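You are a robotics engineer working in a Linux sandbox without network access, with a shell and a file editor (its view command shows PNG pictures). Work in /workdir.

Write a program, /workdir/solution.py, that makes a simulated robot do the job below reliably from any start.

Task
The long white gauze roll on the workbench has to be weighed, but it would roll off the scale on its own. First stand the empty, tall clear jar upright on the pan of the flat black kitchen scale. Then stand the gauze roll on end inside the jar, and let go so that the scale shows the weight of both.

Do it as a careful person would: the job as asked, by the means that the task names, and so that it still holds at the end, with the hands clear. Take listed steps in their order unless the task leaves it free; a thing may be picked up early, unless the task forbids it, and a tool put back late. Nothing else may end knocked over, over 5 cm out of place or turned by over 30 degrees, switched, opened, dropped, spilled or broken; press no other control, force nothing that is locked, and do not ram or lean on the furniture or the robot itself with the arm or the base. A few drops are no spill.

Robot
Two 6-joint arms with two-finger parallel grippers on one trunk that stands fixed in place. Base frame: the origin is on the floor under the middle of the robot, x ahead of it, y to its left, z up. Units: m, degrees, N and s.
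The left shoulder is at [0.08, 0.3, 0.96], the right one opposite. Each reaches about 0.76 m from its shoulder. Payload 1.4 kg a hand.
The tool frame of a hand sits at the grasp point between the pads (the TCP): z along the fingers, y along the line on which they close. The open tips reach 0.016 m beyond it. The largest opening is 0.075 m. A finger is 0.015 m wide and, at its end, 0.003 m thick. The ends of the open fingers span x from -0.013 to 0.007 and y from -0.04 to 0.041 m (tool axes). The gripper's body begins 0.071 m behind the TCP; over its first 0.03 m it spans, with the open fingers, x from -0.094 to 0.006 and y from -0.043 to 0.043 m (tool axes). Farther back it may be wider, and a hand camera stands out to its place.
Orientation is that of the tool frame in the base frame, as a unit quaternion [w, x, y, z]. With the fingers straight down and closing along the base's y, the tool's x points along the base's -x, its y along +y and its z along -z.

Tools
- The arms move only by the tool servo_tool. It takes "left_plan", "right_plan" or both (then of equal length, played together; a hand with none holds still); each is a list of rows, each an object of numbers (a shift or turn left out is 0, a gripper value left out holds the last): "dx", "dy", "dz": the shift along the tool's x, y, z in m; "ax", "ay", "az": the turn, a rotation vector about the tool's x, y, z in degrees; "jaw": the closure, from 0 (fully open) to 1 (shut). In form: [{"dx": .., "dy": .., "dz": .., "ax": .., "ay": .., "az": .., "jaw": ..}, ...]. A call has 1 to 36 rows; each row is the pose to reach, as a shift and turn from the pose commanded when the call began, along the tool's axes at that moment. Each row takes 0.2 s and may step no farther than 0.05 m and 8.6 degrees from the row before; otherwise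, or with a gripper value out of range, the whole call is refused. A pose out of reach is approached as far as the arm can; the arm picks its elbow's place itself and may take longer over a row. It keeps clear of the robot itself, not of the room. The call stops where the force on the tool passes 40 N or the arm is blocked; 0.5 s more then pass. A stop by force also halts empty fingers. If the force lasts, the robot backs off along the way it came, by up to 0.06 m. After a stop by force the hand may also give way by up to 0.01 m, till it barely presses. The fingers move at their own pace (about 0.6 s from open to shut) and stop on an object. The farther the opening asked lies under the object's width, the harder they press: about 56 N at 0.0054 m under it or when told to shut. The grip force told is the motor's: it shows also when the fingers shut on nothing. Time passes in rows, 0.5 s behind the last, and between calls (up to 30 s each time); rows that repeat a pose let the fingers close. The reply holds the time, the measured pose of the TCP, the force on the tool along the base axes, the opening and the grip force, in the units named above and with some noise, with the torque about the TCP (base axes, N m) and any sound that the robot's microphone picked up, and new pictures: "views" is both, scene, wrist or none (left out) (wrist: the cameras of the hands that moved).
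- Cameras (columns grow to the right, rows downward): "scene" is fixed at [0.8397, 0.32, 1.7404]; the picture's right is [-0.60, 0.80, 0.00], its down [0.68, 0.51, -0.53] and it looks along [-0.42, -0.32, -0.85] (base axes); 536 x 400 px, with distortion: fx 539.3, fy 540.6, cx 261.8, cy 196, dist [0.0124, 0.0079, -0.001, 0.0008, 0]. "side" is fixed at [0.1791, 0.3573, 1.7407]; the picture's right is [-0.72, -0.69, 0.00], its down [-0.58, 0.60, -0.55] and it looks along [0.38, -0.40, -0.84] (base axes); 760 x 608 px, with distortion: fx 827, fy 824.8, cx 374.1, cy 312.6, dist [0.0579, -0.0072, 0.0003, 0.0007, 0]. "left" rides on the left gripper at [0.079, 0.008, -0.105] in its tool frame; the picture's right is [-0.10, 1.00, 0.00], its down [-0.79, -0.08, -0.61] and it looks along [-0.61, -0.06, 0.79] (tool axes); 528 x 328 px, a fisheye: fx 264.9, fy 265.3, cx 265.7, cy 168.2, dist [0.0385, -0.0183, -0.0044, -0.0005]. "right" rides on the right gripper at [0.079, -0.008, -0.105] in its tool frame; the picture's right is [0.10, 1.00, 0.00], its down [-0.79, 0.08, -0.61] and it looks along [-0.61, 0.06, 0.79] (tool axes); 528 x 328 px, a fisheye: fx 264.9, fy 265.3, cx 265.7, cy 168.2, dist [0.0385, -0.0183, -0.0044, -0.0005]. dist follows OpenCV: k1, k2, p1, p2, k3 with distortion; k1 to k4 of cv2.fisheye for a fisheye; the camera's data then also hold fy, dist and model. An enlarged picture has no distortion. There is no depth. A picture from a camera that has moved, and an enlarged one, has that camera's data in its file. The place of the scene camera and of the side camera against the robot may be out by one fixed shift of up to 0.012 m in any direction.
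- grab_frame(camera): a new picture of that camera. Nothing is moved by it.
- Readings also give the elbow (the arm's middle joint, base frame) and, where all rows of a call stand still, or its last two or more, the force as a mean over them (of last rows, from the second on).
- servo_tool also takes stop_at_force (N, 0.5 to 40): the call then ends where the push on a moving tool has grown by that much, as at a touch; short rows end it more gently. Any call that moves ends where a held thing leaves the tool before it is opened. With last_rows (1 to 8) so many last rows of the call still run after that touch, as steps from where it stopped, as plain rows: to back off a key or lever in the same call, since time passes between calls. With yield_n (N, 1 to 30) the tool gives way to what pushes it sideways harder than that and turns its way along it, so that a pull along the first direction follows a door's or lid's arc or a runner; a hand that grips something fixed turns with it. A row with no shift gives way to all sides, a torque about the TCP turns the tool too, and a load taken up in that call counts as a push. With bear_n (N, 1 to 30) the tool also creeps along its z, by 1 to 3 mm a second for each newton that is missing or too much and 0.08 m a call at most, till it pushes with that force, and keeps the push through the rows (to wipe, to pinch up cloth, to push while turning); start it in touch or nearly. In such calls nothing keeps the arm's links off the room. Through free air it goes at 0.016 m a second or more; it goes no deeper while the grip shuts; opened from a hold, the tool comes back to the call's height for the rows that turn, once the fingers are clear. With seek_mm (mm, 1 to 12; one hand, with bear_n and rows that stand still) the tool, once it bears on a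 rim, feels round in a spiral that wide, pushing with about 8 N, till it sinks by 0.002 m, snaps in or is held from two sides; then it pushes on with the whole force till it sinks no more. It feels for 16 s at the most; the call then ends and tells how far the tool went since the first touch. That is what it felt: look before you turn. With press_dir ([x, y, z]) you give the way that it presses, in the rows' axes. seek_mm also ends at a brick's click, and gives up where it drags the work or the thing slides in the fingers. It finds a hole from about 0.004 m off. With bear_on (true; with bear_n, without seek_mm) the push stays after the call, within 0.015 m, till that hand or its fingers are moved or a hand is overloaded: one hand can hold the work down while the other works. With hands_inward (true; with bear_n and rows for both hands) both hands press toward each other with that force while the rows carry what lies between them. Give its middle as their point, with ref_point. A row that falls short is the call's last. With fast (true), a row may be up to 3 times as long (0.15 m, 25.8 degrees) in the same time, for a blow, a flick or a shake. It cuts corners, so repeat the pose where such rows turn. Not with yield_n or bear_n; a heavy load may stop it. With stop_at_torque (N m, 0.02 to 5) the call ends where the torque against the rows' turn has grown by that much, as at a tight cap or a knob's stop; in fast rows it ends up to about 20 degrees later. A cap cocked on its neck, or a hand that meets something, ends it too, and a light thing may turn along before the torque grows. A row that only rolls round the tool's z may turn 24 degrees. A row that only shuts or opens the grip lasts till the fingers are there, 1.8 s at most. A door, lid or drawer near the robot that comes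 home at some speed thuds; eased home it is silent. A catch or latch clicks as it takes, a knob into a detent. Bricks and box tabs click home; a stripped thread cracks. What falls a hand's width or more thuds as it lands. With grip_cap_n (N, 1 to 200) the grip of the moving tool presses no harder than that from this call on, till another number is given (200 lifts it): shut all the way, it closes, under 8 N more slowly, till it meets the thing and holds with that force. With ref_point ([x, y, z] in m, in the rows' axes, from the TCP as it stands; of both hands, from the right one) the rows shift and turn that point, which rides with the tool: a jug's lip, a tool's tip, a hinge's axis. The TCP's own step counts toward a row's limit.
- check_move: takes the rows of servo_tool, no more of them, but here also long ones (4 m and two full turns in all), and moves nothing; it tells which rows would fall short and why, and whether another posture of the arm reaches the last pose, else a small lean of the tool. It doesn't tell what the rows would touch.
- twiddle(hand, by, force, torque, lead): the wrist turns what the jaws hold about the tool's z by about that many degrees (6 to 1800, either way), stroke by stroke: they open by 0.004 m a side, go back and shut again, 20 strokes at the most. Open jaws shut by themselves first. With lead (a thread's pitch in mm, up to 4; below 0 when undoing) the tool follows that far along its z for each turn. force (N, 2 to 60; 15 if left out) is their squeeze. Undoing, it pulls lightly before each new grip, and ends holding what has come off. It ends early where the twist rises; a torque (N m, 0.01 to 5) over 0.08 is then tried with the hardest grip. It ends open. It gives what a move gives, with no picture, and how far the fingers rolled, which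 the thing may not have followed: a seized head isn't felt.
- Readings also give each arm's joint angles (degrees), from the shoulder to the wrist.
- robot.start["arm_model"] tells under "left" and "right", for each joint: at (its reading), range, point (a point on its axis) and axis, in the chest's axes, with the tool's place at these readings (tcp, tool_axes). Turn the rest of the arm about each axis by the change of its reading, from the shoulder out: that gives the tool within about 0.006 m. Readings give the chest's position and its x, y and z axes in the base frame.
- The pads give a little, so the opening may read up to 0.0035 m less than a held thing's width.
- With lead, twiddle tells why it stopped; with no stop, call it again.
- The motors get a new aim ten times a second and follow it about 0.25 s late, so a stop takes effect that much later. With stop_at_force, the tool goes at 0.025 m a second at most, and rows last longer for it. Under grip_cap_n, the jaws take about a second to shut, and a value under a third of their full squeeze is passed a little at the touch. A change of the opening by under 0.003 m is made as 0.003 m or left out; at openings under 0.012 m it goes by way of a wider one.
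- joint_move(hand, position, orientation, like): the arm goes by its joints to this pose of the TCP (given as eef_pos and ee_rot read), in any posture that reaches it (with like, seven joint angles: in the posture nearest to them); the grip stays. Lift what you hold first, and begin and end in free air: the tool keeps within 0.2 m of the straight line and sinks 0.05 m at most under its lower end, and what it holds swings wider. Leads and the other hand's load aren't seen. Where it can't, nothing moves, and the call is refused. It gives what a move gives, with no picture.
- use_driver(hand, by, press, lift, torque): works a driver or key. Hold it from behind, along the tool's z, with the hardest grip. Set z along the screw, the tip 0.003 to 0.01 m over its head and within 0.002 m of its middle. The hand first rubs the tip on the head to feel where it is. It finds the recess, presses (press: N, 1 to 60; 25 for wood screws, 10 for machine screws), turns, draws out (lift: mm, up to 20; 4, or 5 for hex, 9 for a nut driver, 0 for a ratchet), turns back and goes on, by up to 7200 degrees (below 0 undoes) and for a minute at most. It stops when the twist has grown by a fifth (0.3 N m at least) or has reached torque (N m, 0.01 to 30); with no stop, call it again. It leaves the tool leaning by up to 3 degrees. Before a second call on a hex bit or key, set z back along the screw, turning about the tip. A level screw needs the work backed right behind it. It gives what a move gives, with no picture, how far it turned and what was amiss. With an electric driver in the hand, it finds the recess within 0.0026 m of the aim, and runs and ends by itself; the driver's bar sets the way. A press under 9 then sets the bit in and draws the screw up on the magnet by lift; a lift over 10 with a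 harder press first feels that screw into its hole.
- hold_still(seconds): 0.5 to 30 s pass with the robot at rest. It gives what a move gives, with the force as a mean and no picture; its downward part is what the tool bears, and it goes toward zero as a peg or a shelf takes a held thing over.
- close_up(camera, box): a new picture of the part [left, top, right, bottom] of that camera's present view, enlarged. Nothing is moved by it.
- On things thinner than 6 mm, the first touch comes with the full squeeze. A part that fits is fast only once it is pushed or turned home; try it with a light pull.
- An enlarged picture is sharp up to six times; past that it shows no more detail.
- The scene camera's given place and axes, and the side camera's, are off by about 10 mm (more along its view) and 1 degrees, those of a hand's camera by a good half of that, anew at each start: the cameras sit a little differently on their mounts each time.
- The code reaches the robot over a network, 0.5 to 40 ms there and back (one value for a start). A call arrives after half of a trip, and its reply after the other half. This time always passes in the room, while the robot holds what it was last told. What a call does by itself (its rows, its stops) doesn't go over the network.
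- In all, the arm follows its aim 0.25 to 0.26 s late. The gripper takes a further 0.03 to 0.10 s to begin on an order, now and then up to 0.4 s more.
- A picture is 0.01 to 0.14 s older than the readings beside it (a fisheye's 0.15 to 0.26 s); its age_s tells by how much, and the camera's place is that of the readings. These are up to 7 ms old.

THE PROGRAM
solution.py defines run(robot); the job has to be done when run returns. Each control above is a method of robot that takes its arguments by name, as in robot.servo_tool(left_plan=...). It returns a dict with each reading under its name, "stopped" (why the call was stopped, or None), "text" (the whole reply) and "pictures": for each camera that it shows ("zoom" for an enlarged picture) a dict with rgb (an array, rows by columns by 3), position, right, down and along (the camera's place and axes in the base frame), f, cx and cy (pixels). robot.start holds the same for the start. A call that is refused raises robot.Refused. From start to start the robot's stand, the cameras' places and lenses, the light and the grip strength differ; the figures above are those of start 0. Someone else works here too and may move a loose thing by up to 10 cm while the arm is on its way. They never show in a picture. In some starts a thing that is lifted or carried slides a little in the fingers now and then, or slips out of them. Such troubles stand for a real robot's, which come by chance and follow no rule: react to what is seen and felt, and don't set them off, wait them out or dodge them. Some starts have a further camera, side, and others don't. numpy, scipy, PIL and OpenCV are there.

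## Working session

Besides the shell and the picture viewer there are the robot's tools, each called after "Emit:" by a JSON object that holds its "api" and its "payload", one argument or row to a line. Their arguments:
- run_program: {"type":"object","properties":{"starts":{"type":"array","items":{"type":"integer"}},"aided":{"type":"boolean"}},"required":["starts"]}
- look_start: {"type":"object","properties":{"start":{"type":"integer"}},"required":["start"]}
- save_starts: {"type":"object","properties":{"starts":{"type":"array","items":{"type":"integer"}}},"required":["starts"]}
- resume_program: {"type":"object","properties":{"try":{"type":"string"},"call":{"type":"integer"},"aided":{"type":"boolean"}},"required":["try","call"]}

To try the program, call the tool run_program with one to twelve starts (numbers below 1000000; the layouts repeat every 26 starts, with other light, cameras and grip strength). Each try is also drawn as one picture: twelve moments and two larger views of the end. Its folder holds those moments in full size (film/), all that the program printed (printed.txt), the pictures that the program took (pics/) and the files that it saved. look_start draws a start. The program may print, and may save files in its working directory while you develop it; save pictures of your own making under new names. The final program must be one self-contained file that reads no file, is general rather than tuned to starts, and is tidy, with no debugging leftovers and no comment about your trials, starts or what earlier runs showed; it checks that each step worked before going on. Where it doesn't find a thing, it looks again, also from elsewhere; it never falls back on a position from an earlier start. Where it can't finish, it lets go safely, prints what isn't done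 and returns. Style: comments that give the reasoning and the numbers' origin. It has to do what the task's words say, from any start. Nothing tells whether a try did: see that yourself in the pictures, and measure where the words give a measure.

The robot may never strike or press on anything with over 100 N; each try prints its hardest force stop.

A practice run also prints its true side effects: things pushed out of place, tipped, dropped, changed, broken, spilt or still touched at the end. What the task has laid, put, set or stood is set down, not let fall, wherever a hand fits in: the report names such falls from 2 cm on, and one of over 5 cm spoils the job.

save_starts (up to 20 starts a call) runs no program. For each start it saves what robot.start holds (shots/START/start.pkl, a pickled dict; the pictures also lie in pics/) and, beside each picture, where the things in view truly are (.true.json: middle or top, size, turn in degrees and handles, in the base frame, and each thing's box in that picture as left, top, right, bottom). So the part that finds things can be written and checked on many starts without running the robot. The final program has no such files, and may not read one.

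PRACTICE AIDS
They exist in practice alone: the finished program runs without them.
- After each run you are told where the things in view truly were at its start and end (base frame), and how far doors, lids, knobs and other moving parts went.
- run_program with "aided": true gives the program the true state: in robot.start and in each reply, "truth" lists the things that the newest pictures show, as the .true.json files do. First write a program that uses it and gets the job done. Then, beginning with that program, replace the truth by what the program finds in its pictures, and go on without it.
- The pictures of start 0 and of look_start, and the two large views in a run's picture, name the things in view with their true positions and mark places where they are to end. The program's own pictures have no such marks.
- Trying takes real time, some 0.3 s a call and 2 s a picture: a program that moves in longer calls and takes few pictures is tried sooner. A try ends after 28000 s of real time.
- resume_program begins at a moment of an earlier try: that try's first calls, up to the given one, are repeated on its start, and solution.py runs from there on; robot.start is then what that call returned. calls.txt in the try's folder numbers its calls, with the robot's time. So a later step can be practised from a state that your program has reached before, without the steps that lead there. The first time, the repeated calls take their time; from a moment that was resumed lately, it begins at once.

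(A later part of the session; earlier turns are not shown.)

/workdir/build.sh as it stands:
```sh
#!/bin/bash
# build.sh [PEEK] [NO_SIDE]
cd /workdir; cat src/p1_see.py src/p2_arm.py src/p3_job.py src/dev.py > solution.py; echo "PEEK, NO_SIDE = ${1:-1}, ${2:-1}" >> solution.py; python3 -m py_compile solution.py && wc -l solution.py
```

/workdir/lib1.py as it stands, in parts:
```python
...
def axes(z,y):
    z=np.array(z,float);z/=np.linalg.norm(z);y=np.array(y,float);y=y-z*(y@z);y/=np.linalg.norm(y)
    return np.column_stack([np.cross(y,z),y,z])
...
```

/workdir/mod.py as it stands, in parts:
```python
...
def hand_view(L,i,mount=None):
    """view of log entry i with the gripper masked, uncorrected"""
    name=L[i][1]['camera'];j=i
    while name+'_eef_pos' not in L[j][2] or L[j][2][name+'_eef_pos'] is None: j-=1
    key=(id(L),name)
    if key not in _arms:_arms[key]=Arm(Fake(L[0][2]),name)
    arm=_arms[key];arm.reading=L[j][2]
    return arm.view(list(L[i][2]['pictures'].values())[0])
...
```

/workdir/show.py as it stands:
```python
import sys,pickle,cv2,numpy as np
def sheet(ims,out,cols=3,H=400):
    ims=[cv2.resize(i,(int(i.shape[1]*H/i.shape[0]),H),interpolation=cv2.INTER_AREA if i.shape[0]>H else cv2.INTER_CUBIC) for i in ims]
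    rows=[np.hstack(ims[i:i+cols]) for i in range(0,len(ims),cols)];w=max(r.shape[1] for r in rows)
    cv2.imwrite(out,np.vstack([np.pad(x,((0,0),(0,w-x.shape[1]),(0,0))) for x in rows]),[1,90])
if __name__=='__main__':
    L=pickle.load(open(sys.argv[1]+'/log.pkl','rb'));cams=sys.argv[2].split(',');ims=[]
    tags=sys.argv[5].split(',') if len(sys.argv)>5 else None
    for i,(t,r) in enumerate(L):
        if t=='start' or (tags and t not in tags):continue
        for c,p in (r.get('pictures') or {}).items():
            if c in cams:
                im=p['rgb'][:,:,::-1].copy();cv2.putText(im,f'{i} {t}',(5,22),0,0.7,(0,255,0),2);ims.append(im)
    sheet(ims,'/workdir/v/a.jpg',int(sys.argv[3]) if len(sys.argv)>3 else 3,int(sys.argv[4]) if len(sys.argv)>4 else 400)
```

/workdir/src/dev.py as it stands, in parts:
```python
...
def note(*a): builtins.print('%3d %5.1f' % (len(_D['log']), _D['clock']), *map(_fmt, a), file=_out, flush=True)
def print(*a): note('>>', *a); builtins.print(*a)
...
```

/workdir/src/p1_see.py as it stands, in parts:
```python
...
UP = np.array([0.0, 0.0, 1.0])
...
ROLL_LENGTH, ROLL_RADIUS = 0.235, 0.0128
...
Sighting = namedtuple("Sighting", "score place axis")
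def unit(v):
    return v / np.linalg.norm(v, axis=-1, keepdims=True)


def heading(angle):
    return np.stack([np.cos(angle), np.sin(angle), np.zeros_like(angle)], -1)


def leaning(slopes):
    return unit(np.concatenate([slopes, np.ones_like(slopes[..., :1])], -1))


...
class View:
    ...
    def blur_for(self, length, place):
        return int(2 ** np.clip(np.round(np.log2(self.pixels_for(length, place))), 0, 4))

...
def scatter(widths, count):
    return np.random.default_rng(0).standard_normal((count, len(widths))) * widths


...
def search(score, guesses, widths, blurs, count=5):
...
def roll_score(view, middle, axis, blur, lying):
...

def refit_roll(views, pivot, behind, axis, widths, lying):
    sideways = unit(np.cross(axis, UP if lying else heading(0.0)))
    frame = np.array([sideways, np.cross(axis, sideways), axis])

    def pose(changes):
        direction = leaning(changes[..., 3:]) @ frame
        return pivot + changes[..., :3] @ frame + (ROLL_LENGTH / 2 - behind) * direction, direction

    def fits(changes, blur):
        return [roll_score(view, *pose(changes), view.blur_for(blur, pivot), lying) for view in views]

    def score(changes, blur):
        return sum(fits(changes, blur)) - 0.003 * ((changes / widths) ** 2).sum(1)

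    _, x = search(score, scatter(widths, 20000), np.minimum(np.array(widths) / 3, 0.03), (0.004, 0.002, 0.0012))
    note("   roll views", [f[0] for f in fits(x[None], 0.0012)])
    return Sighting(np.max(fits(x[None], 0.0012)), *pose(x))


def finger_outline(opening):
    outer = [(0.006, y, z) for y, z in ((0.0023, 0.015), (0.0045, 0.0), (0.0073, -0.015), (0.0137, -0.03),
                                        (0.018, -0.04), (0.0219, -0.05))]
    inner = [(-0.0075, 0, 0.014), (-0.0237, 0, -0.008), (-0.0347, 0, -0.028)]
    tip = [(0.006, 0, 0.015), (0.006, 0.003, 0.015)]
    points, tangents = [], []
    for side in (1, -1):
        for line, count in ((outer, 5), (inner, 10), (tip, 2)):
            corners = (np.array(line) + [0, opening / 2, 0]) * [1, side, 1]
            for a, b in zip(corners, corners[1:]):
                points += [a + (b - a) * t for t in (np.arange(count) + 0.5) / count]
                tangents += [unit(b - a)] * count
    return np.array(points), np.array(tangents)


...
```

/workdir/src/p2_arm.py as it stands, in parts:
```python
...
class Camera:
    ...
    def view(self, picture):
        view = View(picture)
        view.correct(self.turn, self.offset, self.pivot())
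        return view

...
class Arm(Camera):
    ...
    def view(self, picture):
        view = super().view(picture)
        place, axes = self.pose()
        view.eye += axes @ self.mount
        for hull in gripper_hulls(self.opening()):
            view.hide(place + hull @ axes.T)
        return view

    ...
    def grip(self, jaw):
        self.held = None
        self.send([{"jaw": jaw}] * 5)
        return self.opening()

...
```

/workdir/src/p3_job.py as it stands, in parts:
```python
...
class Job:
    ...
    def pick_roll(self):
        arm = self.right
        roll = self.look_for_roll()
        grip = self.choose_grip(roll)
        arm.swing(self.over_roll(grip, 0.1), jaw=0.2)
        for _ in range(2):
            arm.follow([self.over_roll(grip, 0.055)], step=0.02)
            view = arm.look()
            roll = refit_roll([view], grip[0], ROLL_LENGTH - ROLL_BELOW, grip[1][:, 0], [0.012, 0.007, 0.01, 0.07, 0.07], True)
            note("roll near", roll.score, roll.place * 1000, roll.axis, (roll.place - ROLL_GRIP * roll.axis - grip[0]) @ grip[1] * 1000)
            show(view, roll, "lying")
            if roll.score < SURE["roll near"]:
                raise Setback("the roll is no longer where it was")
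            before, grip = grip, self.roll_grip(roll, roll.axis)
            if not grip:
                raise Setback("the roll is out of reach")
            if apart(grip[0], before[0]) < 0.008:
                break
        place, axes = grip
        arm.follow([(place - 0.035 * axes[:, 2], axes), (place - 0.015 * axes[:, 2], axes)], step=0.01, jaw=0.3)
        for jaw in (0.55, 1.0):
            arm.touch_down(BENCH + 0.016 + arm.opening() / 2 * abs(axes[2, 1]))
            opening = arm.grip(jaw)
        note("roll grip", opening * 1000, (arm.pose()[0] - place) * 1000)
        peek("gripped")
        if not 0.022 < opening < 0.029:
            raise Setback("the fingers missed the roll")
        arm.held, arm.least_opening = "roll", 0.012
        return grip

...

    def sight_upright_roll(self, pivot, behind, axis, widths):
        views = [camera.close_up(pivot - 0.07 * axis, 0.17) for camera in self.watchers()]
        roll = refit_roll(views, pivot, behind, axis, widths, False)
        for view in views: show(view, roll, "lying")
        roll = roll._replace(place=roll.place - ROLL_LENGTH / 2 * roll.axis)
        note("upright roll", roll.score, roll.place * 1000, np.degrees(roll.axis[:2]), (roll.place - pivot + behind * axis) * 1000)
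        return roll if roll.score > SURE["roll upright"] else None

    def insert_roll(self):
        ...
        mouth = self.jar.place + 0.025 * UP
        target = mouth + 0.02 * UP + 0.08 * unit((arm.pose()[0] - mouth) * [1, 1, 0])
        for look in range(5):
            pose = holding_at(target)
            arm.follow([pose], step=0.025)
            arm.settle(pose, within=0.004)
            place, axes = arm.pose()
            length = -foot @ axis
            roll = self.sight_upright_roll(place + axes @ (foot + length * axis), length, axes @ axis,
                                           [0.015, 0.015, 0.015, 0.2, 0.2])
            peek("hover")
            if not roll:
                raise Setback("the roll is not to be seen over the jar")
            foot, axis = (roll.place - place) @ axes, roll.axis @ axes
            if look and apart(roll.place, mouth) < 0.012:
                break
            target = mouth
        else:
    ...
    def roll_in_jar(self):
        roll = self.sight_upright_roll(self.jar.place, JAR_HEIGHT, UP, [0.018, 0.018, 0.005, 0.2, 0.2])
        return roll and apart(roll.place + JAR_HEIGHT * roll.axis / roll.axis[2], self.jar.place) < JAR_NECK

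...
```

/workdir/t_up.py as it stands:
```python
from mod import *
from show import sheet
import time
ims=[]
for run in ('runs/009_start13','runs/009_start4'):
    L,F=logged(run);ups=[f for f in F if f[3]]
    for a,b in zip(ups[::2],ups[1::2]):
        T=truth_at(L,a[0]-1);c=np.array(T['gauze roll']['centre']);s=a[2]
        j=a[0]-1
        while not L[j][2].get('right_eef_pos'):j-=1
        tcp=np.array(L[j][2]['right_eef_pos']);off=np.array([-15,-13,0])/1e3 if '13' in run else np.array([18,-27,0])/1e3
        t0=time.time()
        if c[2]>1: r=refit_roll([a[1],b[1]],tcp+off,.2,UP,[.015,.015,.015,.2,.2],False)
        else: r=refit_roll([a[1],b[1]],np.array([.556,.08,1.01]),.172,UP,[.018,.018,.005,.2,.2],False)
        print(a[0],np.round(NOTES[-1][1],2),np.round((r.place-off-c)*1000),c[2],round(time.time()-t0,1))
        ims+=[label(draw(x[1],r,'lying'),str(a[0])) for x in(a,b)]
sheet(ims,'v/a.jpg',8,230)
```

View /workdir/v/a.jpg

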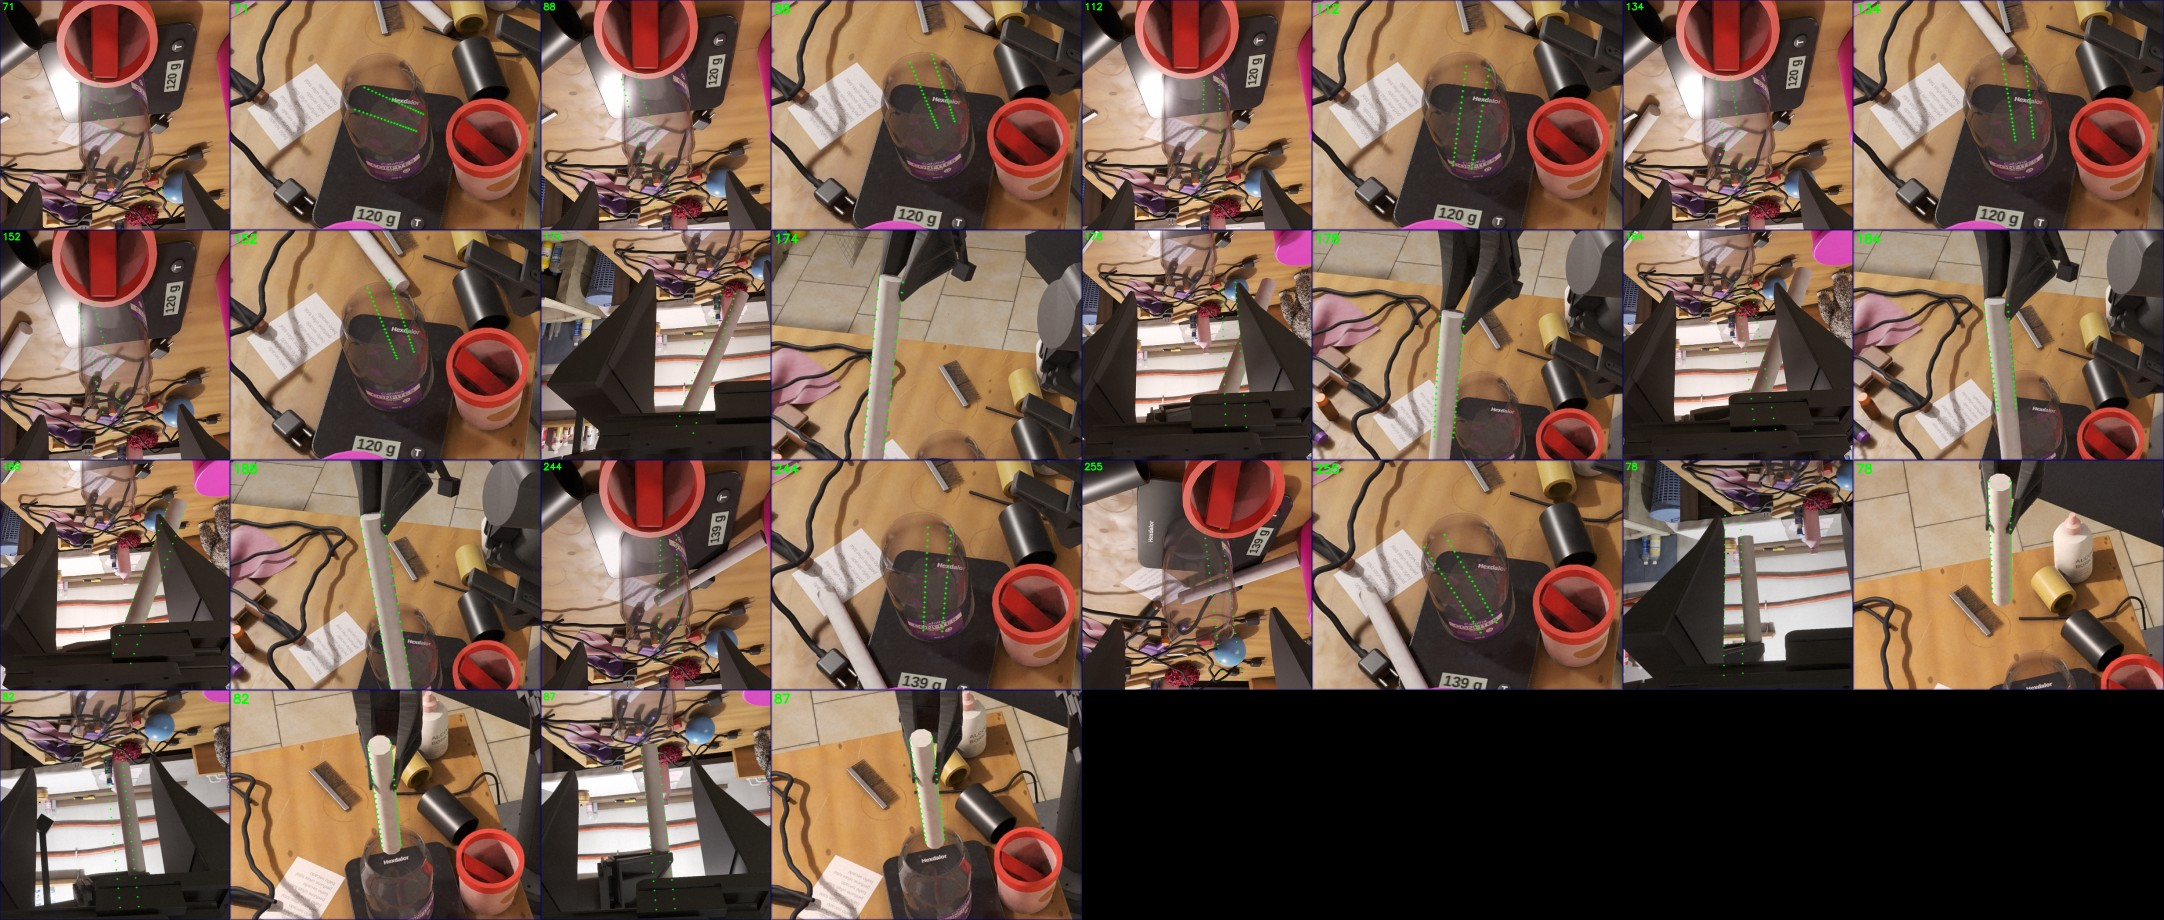

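```bash
cd /workdir && python3 - <<'E'
s=open('src/p1_see.py').read()
def sub(start,end,new):
    global s
    a=s.index(start); b=s.index(end,a); s=s[:a]+new+s[b:]
sub('def refit_roll','def finger_outline','''def refit_roll(views, pivot, behind, axis, sideways, widths, lying):
    sideways = unit(sideways - (sideways @ axis) * axis)
    frame = np.array([sideways, np.cross(axis, sideways), axis])

    def pose(changes):
        direction = leaning(changes[..., 3:]) @ frame
        return pivot + changes[..., :3] @ frame + (ROLL_LENGTH / 2 - behind) * direction, direction

    def fits(changes, blur=0.0012):
        return [roll_score(view, *pose(changes), view.blur_for(blur, pivot), lying) for view in views]

    def score(changes, blur):
        return sum(fits(changes, blur)) - 0.003 * ((changes / widths) ** 2).sum(1)

    steps, blurs = np.minimum(np.array(widths) / 3, 0.03), (0.004, 0.002, 0.0012)
    value, x = search(score, scatter(widths, 20000), steps, blurs)
    if len(views) > 1:
        sight = frame @ unit(pivot + x[:3] @ frame - views[np.argmax(fits(x[None]))].eye)
        deeper, along, swung = scatter([0.02, 0.015, 0.3], 8000).T[..., None]
        direction = leaning(x[3:]) + swung * unit(sight * [1, 1, 0])
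        guesses = np.hstack([x[:3] + deeper * sight + along * leaning(x[3:]), direction[:, :2] / direction[:, 2:]])
        value, x = max((value, x), search(score, guesses, steps / 2, blurs[1:]), key=lambda fit: fit[0])
    note("   roll views", [f[0] for f in fits(x[None])])
    return Sighting(np.max(fits(x[None])), *pose(x))


''')
s=s.replace("direction = leaning(x[3:]) + swung * unit(sight * [1, 1, 0])","direction = leaning(x[3:]) + swung * unit(sight - (sight @ leaning(x[3:])) * leaning(x[3:]))")
open('src/p1_see.py','w').write(s)
s=open('src/p3_job.py').read()
s=s.replace("grip[1][:, 0], [0.012, 0.007, 0.01, 0.07, 0.07], True)","grip[1][:, 0], grip[1][:, 1],\n                              [0.012, 0.007, 0.01, 0.07, 0.07], True)")
s=s.replace("def sight_upright_roll(self, pivot, behind, axis, widths):","def sight_upright_roll(self, pivot, behind, axis, sideways, widths):")
s=s.replace("refit_roll(views, pivot, behind, axis, widths, False)","refit_roll(views, pivot, behind, axis, sideways, widths, False)")
s=s.replace('''length, axes @ axis,
                                           [0.015, 0.015, 0.015, 0.2, 0.2])''','''length, axes @ axis, axes[:, 1],
                                           [0.015, 0.015, 0.015, 0.07, 0.25])''')
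s=s.replace("JAR_HEIGHT, UP, [0.018","JAR_HEIGHT, UP, heading(0.0), [0.018")
open('src/p3_job.py','w').write(s)
s=open('t_up.py').read()
s=s.replace("        t0=time.time()","        t0=time.time();a[1].clear=hand_view(L,a[0]-2).clear;w,x,y,z=L[j][2]['right_ee_rot'];sw=Rotation.from_quat([x,y,z,w]).as_matrix()[:,1]\n        if c[2]<1:continue")
s=s.replace("UP,[.015,.015,.015,.2,.2]","UP,sw,[.015,.015,.015,.07,.25]").replace("8,230","7,260")
open('t_up.py','w').write(s)
E
python3 t_up.py
```

```text
174 [0.2  0.25] [3. 1. 4.] 1.154 1.2
178 [0.14 0.2 ] [2. 6. 9.] 1.119 1.2
184 [0.15 0.27] [3. 3. 3.] 1.125 1.2
188 [0.13 0.27] [3. 5. 4.] 1.132 1.2
78 [0.24 0.25] [-2.  4.  9.] 1.204 1.4
82 [0.17 0.31] [-4.  3. -1.] 1.183 1.2
87 [0.19 0.3 ] [-1.  5.  4.] 1.154 1.2
```

View /workdir/v/a.jpg

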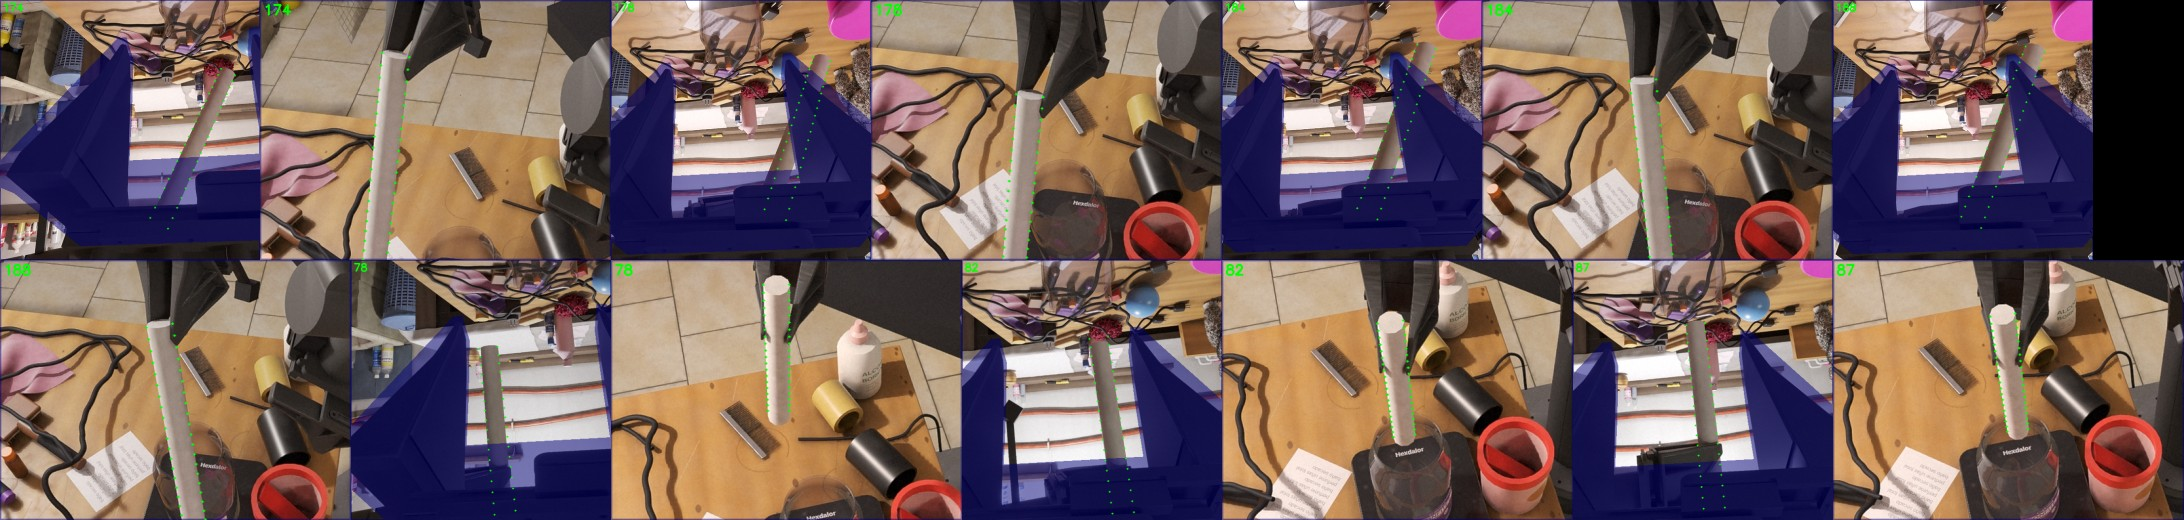

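```bash
cd /workdir && ./build.sh && cat > rep.py <<'E'
"""one-screen report of a batch"""
import sys,glob,re,os
for run in sorted(glob.glob('/workdir/runs/%s_*'%sys.argv[1]),key=lambda r:int(r.split('start')[-1])):
    if len(sys.argv)>2 and run.split('start')[-1] not in sys.argv[2].split(','):continue
    T=open(run+'/out.txt').read().split('\n');g=lambda p:[m for l in T for m in re.findall(p,l)]
    pan=[float(x) for x in g(r'scale pan \[(.*?)\]')[0].split()] if g(r'scale pan \[') else None
    print('==',os.path.basename(run),'t',T[-2].split()[1],'cpu',g(r'cpu (\S+)'),'pan',pan)
    print('  scale',g(r'scale \w+ (\S+)')[:1],'reg',' '.join(g(r'register left (\S+)')),'| jar',' '.join(x.replace(' ','/') for x in g(r'jar views \[(.*)\]')[2::2]))
    print('  off',g(r'off pan (\[.*?\])')[1:],'pinch',g(r'pinch (\d\S+)'),'low',g(r'lowered +jar (\[.*?\] t \d+)'))
    print('  roll',g(r' roll (0\S+)'),'whole',g(r'whole (\S+)'),'near',[(a,b) for a,b in g(r'near (\S+) .*(\[.*\])$')],'grip',g(r'roll grip (.*)'))
    print('  up',' '.join(x.replace(' ','/') for x in g(r'roll views \[(\S+ .*)\]')),g(r'lowest (.*)'),'rdown',g(r'rdown +jar.* roll (.*)'))
    print('  end',g(r'## end (.*)'))
    for l in T:
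        if ('>>' in l and 'done' not in l) or ' ! ' in l or 'MOVED' in l or 'Error' in l:print('   ',l[:150])
E
```

```text
1099 solution.py
```

Emit:
{"api": "run_program", "payload": {
  "starts": [13,4,34,5,7,10],
  "aided": true
}}

```text
start 13: the program ran to its end; ended at 307 s after 247 calls; force stops 0; side effects: paper towel roll on the floor; picture: runs/010_start13/film.png
truly, at the start (base frame, m): clear jar middle [0.537, 0.262, 0.906], turned -139.0 degrees; kitchen scale pan top [0.57, 0.086, 0.838], turned 141.0 degrees; gauze roll middle [0.522, -0.132, 0.833], turned -71.0 degrees; steel comb middle [0.47, -0.155, 0.823], turned -104.0 degrees; pink tub middle [0.473, 0.175, 0.872], turned -139.0 degrees; red spatula middle [0.475, 0.173, 0.874], turned -138.0 degrees; tape roll middle [0.367, -0.068, 0.845], turned -109.0 degrees; alcohol bottle middle [0.299, -0.078, 0.894], turned -174.0 degrees; dryer nozzle middle [0.412, 0.049, 0.849], turned -102.0 degrees; thin flex middle [0.342, 0.009, 0.812]; kitchen scale tare button middle [0.593, 0.202, 0.839], slid to -0.0 (shut 0.0, open 0.002); black transformer middle [0.456, 0.111, 0.662], turned -129.0 degrees; kitchen scale middle [0.582, 0.1, 0.829], turned 141.0 degrees; black flex middle [0.743, -0.257, 0.853]; mauve rag middle [0.749, -0.323, 0.827], its own corners [[0.651, -0.269, 0.824], [0.705, -0.426, 0.821], [0.843, -0.349, 0.824], [0.8, -0.234, 0.823]], 81% lying open; old receipt middle [0.661, -0.055, 0.82], its own corners [[0.593, -0.023, 0.82], [0.611, -0.111, 0.82], [0.729, -0.087, 0.82], [0.711, 0.001, 0.82]], 100% lying open
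truly, at the end (base frame, m): clear jar middle [0.578, 0.089, 0.924], turned -153.0 degrees; kitchen scale pan top [0.57, 0.086, 0.838], turned 141.0 degrees; gauze roll middle [0.271, -0.274, 0.013], turned 83.0 degrees; steel comb middle [0.47, -0.155, 0.823], turned -104.0 degrees; alcohol bottle middle [0.299, -0.078, 0.894], turned -174.0 degrees; red spatula middle [0.475, 0.173, 0.874], turned -138.0 degrees; pink tub middle [0.473, 0.175, 0.872], turned -139.0 degrees; tape roll middle [0.367, -0.068, 0.845], turned -109.0 degrees; dryer nozzle middle [0.412, 0.049, 0.849], turned -102.0 degrees; kitchen scale tare button middle [0.593, 0.202, 0.839], slid to -0.0 (shut 0.0, open 0.002); thin flex middle [0.342, 0.009, 0.812]; kitchen scale middle [0.582, 0.1, 0.829], turned 141.0 degrees; black flex middle [0.741, -0.259, 0.851]; magenta tub middle [0.697, 0.275, 0.898], turned -129.0 degrees; mauve rag middle [0.748, -0.323, 0.826], its own corners [[0.65, -0.271, 0.824], [0.705, -0.427, 0.821], [0.843, -0.349, 0.824], [0.8, -0.233, 0.824]], 82% lying open; old receipt middle [0.661, -0.055, 0.82], its own corners [[0.593, -0.023, 0.82], [0.611, -0.111, 0.82], [0.729, -0.087, 0.82], [0.711, 0.001, 0.82]], 100% lying open
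truly, parts that move: kitchen scale tare button slides from 0 (shut) to 2 (open) mm: -0 at the start, -0 to 0.1 on the way, -0 at the end
Setback: the roll slipped out of the fingers
Setback: the roll is not to be seen
Setback: the roll is not to be seen
Setback: the roll is not to be seen
Setback: the roll is not to be seen
Setback: the roll is not to be seen
Setback: the roll is not to be seen
Setback: the roll is not to be seen
Setback: the roll is not to be seen
Setback: the roll is not to be seen
Setback: the roll is not to be seen

start 4: the program ran to its end; ended at 131 s after 126 calls; force stops 0; side effects: none; picture: runs/010_start4/film.png
truly, at the start (base frame, m): clear jar middle [0.596, 0.112, 0.906], turned -149.0 degrees; kitchen scale pan top [0.598, -0.067, 0.838], turned 131.0 degrees; gauze roll middle [0.512, -0.273, 0.833], turned -81.0 degrees; steel comb middle [0.456, -0.286, 0.823], turned -114.0 degrees; tape roll middle [0.371, -0.183, 0.845], turned -119.0 degrees; alcohol bottle middle [0.302, -0.181, 0.894], turned 176.0 degrees; thin flex middle [0.359, -0.102, 0.812]; dryer nozzle middle [0.435, -0.076, 0.849], turned -112.0 degrees; old receipt middle [0.662, -0.222, 0.82], its own corners [[0.601, -0.178, 0.82], [0.603, -0.268, 0.82], [0.723, -0.266, 0.82], [0.721, -0.176, 0.82]], 100% lying open; pink tub middle [0.517, 0.038, 0.872], turned -149.0 degrees; red spatula middle [0.519, 0.035, 0.874], turned -149.0 degrees; kitchen scale middle [0.611, -0.055, 0.829], turned 131.0 degrees; black flex middle [0.707, -0.435, 0.853]; pin brush middle [0.722, -0.341, 0.836], turned -74.0 degrees; kitchen scale tare button middle [0.64, 0.043, 0.839], slid to -0.0 (shut 0.0, open 0.002); mauve rag middle [0.701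, -0.501, 0.827], its own corners [[0.615, -0.431, 0.824], [0.64, -0.595, 0.821], [0.79, -0.543, 0.824], [0.768, -0.423, 0.823]], 81% lying open
truly, at the end (base frame, m): clear jar middle [0.607, -0.069, 0.924], turned -170.0 degrees; kitchen scale pan top [0.598, -0.067, 0.838], turned 131.0 degrees; gauze roll middle [0.609, -0.066, 0.96], turned 157.0 degrees; alcohol bottle middle [0.302, -0.181, 0.894], turned 176.0 degrees; tape roll middle [0.371, -0.183, 0.845], turned -119.0 degrees; steel comb middle [0.456, -0.286, 0.823], turned -114.0 degrees; thin flex middle [0.359, -0.102, 0.812]; dryer nozzle middle [0.435, -0.076, 0.849], turned -112.0 degrees; red spatula middle [0.519, 0.035, 0.874], turned -149.0 degrees; pink tub middle [0.517, 0.038, 0.872], turned -149.0 degrees; kitchen scale tare button middle [0.64, 0.043, 0.839], slid to -0.0 (shut 0.0, open 0.002); magenta tub middle [0.756, 0.097, 0.898], turned -139.0 degrees; old receipt middle [0.662, -0.222, 0.82], its own corners [[0.601, -0.178, 0.82], [0.603, -0.268, 0.82], [0.723, -0.266, 0.82], [0.721, -0.176, 0.82]], 100% lying open; kitchen scale middle [0.611, -0.055, 0.829], turned 131.0 degrees; black flex middle [0.704, -0.438, 0.85]; pin brush middle [0.722, -0.341, 0.836], turned -74.0 degrees
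truly, parts that move: kitchen scale tare button slides from 0 (shut) to 2 (open) mm: -0 at the start, -0 to -0 on the way, -0 at the end
Setback: the jar slipped out of the fingers
done

start 34: the program ran to its end; ended at 185 s after 175 calls; force stops 0; side effects: none; picture: runs/010_start34/film.png
truly, at the start (base frame, m): clear jar middle [0.597, 0.148, 0.906], turned -144.0 degrees; kitchen scale pan top [0.613, -0.03, 0.838], turned 136.0 degrees; gauze roll middle [0.543, -0.241, 0.833], turned -77.0 degrees; steel comb middle [0.488, -0.259, 0.823], turned -109.0 degrees; tape roll middle [0.395, -0.162, 0.845], turned -115.0 degrees; alcohol bottle middle [0.327, -0.166, 0.894], turned -179.0 degrees; thin flex middle [0.377, -0.083, 0.812]; dryer nozzle middle [0.451, -0.051, 0.849], turned -108.0 degrees; pink tub middle [0.524, 0.069, 0.872], turned -144.0 degrees; red spatula middle [0.526, 0.067, 0.874], turned -144.0 degrees; old receipt middle [0.689, -0.179, 0.82], its own corners [[0.625, -0.14, 0.82], [0.633, -0.229, 0.82], [0.753, -0.218, 0.82], [0.744, -0.128, 0.82]], 100% lying open; kitchen scale tare button middle [0.646, 0.083, 0.839], slid to -0.0 (shut 0.0, open 0.002); black flex middle [0.75, -0.388, 0.853]; kitchen scale middle [0.625, -0.017, 0.829], turned 136.0 degrees; pin brush middle [0.757, -0.293, 0.836], turned -69.0 degrees; black transformer middle [0.501, 0.007, 0.662], turned -134.0 degrees
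truly, at the end (base frame, m): clear jar middle [0.611, -0.021, 0.924], turned -143.0 degrees; kitchen scale pan top [0.614, -0.03, 0.838], turned 134.0 degrees; gauze roll middle [0.544, -0.242, 0.833], turned -76.0 degrees; alcohol bottle middle [0.327, -0.166, 0.894], turned -179.0 degrees; steel comb middle [0.488, -0.259, 0.823], turned -109.0 degrees; tape roll middle [0.395, -0.162, 0.845], turned -115.0 degrees; red spatula middle [0.526, 0.067, 0.874], turned -144.0 degrees; pink tub middle [0.524, 0.069, 0.872], turned -144.0 degrees; thin flex middle [0.377, -0.083, 0.812]; dryer nozzle middle [0.451, -0.051, 0.849], turned -108.0 degrees; kitchen scale tare button middle [0.65, 0.082, 0.839], slid to -0.0 (shut 0.0, open 0.002); kitchen scale middle [0.627, -0.017, 0.829], turned 134.0 degrees; old receipt middle [0.689, -0.179, 0.82], its own corners [[0.625, -0.14, 0.82], [0.633, -0.229, 0.82], [0.753, -0.218, 0.82], [0.744, -0.128, 0.82]], 100% lying open; black flex middle [0.748, -0.39, 0.851]; magenta tub middle [0.757, 0.146, 0.898], turned -134.0 degrees; pin brush middle [0.757, -0.293, 0.836], turned -69.0 degrees
truly, parts that move: kitchen scale tare button slides from 0 (shut) to 2 (open) mm: -0 at the start, -0 to -0 on the way, -0 at the end
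Setback: the pinch on the jar's rim is not sound
Setback: the roll is held too far from its end
done

start 5: the program ran to its end; ended at 378 s after 394 calls; force stops 0; side effects: none; picture: runs/010_start5/film.png
truly, at the start (base frame, m): clear jar middle [0.549, 0.16, 0.906], turned -142.0 degrees; kitchen scale pan top [0.571, -0.018, 0.838], turned 138.0 degrees; gauze roll middle [0.508, -0.232, 0.833], turned -75.0 degrees; steel comb middle [0.455, -0.251, 0.823], turned -107.0 degrees; tape roll middle [0.358, -0.158, 0.845], turned -113.0 degrees; alcohol bottle middle [0.29, -0.164, 0.894], turned -177.0 degrees; pink tub middle [0.479, 0.077, 0.872], turned -142.0 degrees; thin flex middle [0.338, -0.079, 0.812]; red spatula middle [0.481, 0.075, 0.874], turned -142.0 degrees; dryer nozzle middle [0.41, -0.045, 0.849], turned -106.0 degrees; kitchen scale tare button middle [0.601, 0.096, 0.839], slid to -0.0 (shut 0.0, open 0.002); old receipt middle [0.652, -0.164, 0.82], its own corners [[0.587, -0.128, 0.82], [0.599, -0.217, 0.82], [0.717, -0.201, 0.82], [0.706, -0.112, 0.82]], 100% lying open; black flex middle [0.721, -0.372, 0.853]; magenta tub middle [0.709, 0.163, 0.898], turned -132.0 degrees; pin brush middle [0.725, -0.276, 0.836], turned -67.0 degrees; kitchen scale middle [0.583, -0.004, 0.829], turned 138.0 degrees
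truly, at the end (base frame, m): clear jar middle [0.539, 0.011, 0.924], turned 93.0 degrees; kitchen scale pan top [0.571, -0.018, 0.838], turned 138.0 degrees; gauze roll middle [0.508, -0.232, 0.833], turned -75.0 degrees; alcohol bottle middle [0.29, -0.164, 0.894], turned -177.0 degrees; steel comb middle [0.455, -0.251, 0.823], turned -107.0 degrees; tape roll middle [0.358, -0.158, 0.845], turned -113.0 degrees; red spatula middle [0.458, 0.115, 0.874], turned -132.0 degrees; pink tub middle [0.456, 0.116, 0.872], turned -132.0 degrees; kitchen scale tare button middle [0.601, 0.096, 0.839], slid to -0.0 (shut 0.0, open 0.002); kitchen scale middle [0.583, -0.004, 0.829], turned 138.0 degrees; magenta tub middle [0.709, 0.163, 0.898], turned -132.0 degrees; dryer nozzle middle [0.41, -0.045, 0.849], turned -106.0 degrees; thin flex middle [0.338, -0.079, 0.812]; spare lead plug middle [0.718, -0.033, 0.834], turned -71.0 degrees; old receipt middle [0.652, -0.164, 0.82], its own corners [[0.587, -0.128, 0.82], [0.599, -0.217, 0.82], [0.717, -0.201, 0.82], [0.706, -0.112, 0.82]], 100% lying open; black flex middle [0.721, -0.372, 0.853]
truly, parts that move: kitchen scale tare button slides from 0 (shut) to 2 (open) mm: -0 at the start, -0 to -0 on the way, -0 at the end
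Setback: the pinch on the jar's rim is not sound
Setback: the pinch on the jar's rim is not sound
Setback: the pinch on the jar's rim is not sound
Setback: the looks at the jar do not agree

start 7: the program ran to its end; ended at 103 s after 96 calls; force stops 0; side effects: none; picture: runs/010_start7/film.png
truly, at the start (base frame, m): clear jar middle [0.549, 0.245, 0.906], turned -139.0 degrees; kitchen scale pan top [0.58, 0.069, 0.838], turned 141.0 degrees; gauze roll middle [0.53, -0.148, 0.833], turned -72.0 degrees; steel comb middle [0.477, -0.17, 0.823], turned -104.0 degrees; pink tub middle [0.484, 0.159, 0.872], turned -139.0 degrees; red spatula middle [0.485, 0.157, 0.874], turned -139.0 degrees; tape roll middle [0.376, -0.082, 0.845], turned -110.0 degrees; alcohol bottle middle [0.308, -0.092, 0.894], turned -174.0 degrees; kitchen scale tare button middle [0.604, 0.185, 0.839], slid to -0.0 (shut 0.0, open 0.002); dryer nozzle middle [0.421, 0.033, 0.849], turned -103.0 degrees; kitchen scale middle [0.592, 0.083, 0.829], turned 141.0 degrees; thin flex middle [0.351, -0.005, 0.812]; black transformer middle [0.466, 0.096, 0.662], turned -129.0 degrees; magenta tub middle [0.709, 0.257, 0.898], turned -129.0 degrees; black flex middle [0.749, -0.276, 0.853]; old receipt middle [0.669, -0.073, 0.82], its own corners [[0.602, -0.04, 0.82], [0.619, -0.128, 0.82], [0.737, -0.106, 0.82], [0.72, -0.017, 0.82]], 100% lying open
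truly, at the end (base frame, m): clear jar middle [0.579, 0.075, 0.924], turned -152.0 degrees; kitchen scale pan top [0.581, 0.069, 0.838], turned 140.0 degrees; gauze roll middle [0.579, 0.073, 0.96], turned -38.0 degrees; alcohol bottle middle [0.308, -0.092, 0.894], turned -174.0 degrees; steel comb middle [0.477, -0.17, 0.823], turned -104.0 degrees; red spatula middle [0.485, 0.157, 0.874], turned -139.0 degrees; tape roll middle [0.376, -0.082, 0.845], turned -110.0 degrees; pink tub middle [0.484, 0.159, 0.872], turned -139.0 degrees; dryer nozzle middle [0.421, 0.033, 0.849], turned -103.0 degrees; kitchen scale tare button middle [0.605, 0.184, 0.839], slid to -0.0 (shut 0.0, open 0.002); thin flex middle [0.351, -0.005, 0.812]; kitchen scale middle [0.592, 0.083, 0.829], turned 140.0 degrees; magenta tub middle [0.709, 0.257, 0.898], turned -129.0 degrees; black flex middle [0.745, -0.279, 0.85]; old receipt middle [0.669, -0.073, 0.821], its own corners [[0.602, -0.04, 0.82], [0.619, -0.128, 0.82], [0.737, -0.106, 0.82], [0.72, -0.017, 0.82]], 100% lying open; mauve rag middle [0.754, -0.341, 0.827], its own corners [[0.657, -0.288, 0.824], [0.71, -0.444, 0.821], [0.848, -0.368, 0.824], [0.807, -0.253, 0.823]], 82% lying open
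truly, parts that move: kitchen scale tare button slides from 0 (shut) to 2 (open) mm: -0 at the start, -0 to -0 on the way, -0 at the end
done

start 10: the program ran to its end; ended at 105 s after 99 calls; force stops 0; side effects: none; picture: runs/010_start10/film.png
truly, at the start (base frame, m): clear jar middle [0.587, 0.128, 0.906], turned -147.0 degrees; kitchen scale pan top [0.595, -0.051, 0.838], turned 133.0 degrees; gauze roll middle [0.516, -0.26, 0.833], turned -79.0 degrees; steel comb middle [0.461, -0.275, 0.823], turned -112.0 degrees; tape roll middle [0.372, -0.174, 0.845], turned -117.0 degrees; alcohol bottle middle [0.304, -0.175, 0.894], turned 178.0 degrees; thin flex middle [0.358, -0.094, 0.812]; dryer nozzle middle [0.433, -0.066, 0.849], turned -110.0 degrees; pink tub middle [0.511, 0.051, 0.872], turned -147.0 degrees; red spatula middle [0.512, 0.049, 0.874], turned -147.0 degrees; old receipt middle [0.665, -0.203, 0.82], its own corners [[0.602, -0.162, 0.82], [0.607, -0.251, 0.82], [0.727, -0.245, 0.82], [0.722, -0.155, 0.82]], 100% lying open; kitchen scale middle [0.608, -0.038, 0.829], turned 133.0 degrees; kitchen scale tare button middle [0.633, 0.06, 0.839], slid to -0.0 (shut 0.0, open 0.002); black flex middle [0.717, -0.415, 0.853]; pin brush middle [0.729, -0.32, 0.836], turned -72.0 degrees; mauve rag middle [0.714, -0.48, 0.827], its own corners [[0.625, -0.414, 0.824], [0.656, -0.576, 0.821], [0.803, -0.52, 0.824], [0.778, -0.4, 0.823]], 81% lying open
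truly, at the end (base frame, m): clear jar middle [0.602, -0.04, 0.924], turned -158.0 degrees; kitchen scale pan top [0.595, -0.051, 0.838], turned 133.0 degrees; gauze roll middle [0.599, -0.049, 0.96], turned 44.0 degrees; steel comb middle [0.461, -0.275, 0.823], turned -112.0 degrees; alcohol bottle middle [0.304, -0.175, 0.894], turned 178.0 degrees; tape roll middle [0.372, -0.174, 0.845], turned -117.0 degrees; red spatula middle [0.512, 0.049, 0.874], turned -147.0 degrees; pink tub middle [0.511, 0.051, 0.872], turned -147.0 degrees; thin flex middle [0.358, -0.094, 0.812]; dryer nozzle middle [0.433, -0.066, 0.849], turned -110.0 degrees; kitchen scale tare button middle [0.633, 0.06, 0.839], slid to -0.0 (shut 0.0, open 0.002); magenta tub middle [0.747, 0.119, 0.898], turned -137.0 degrees; old receipt middle [0.665, -0.203, 0.82], its own corners [[0.602, -0.162, 0.82], [0.607, -0.251, 0.82], [0.727, -0.245, 0.82], [0.722, -0.155, 0.82]], 100% lying open; black flex middle [0.715, -0.416, 0.852]; kitchen scale middle [0.608, -0.038, 0.829], turned 133.0 degrees; pin brush middle [0.729, -0.32, 0.836], turned -72.0 degrees
truly, parts that move: kitchen scale tare button slides from 0 (shut) to 2 (open) mm: -0 at the start, -0 to -0 on the way, -0 at the end
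done
```

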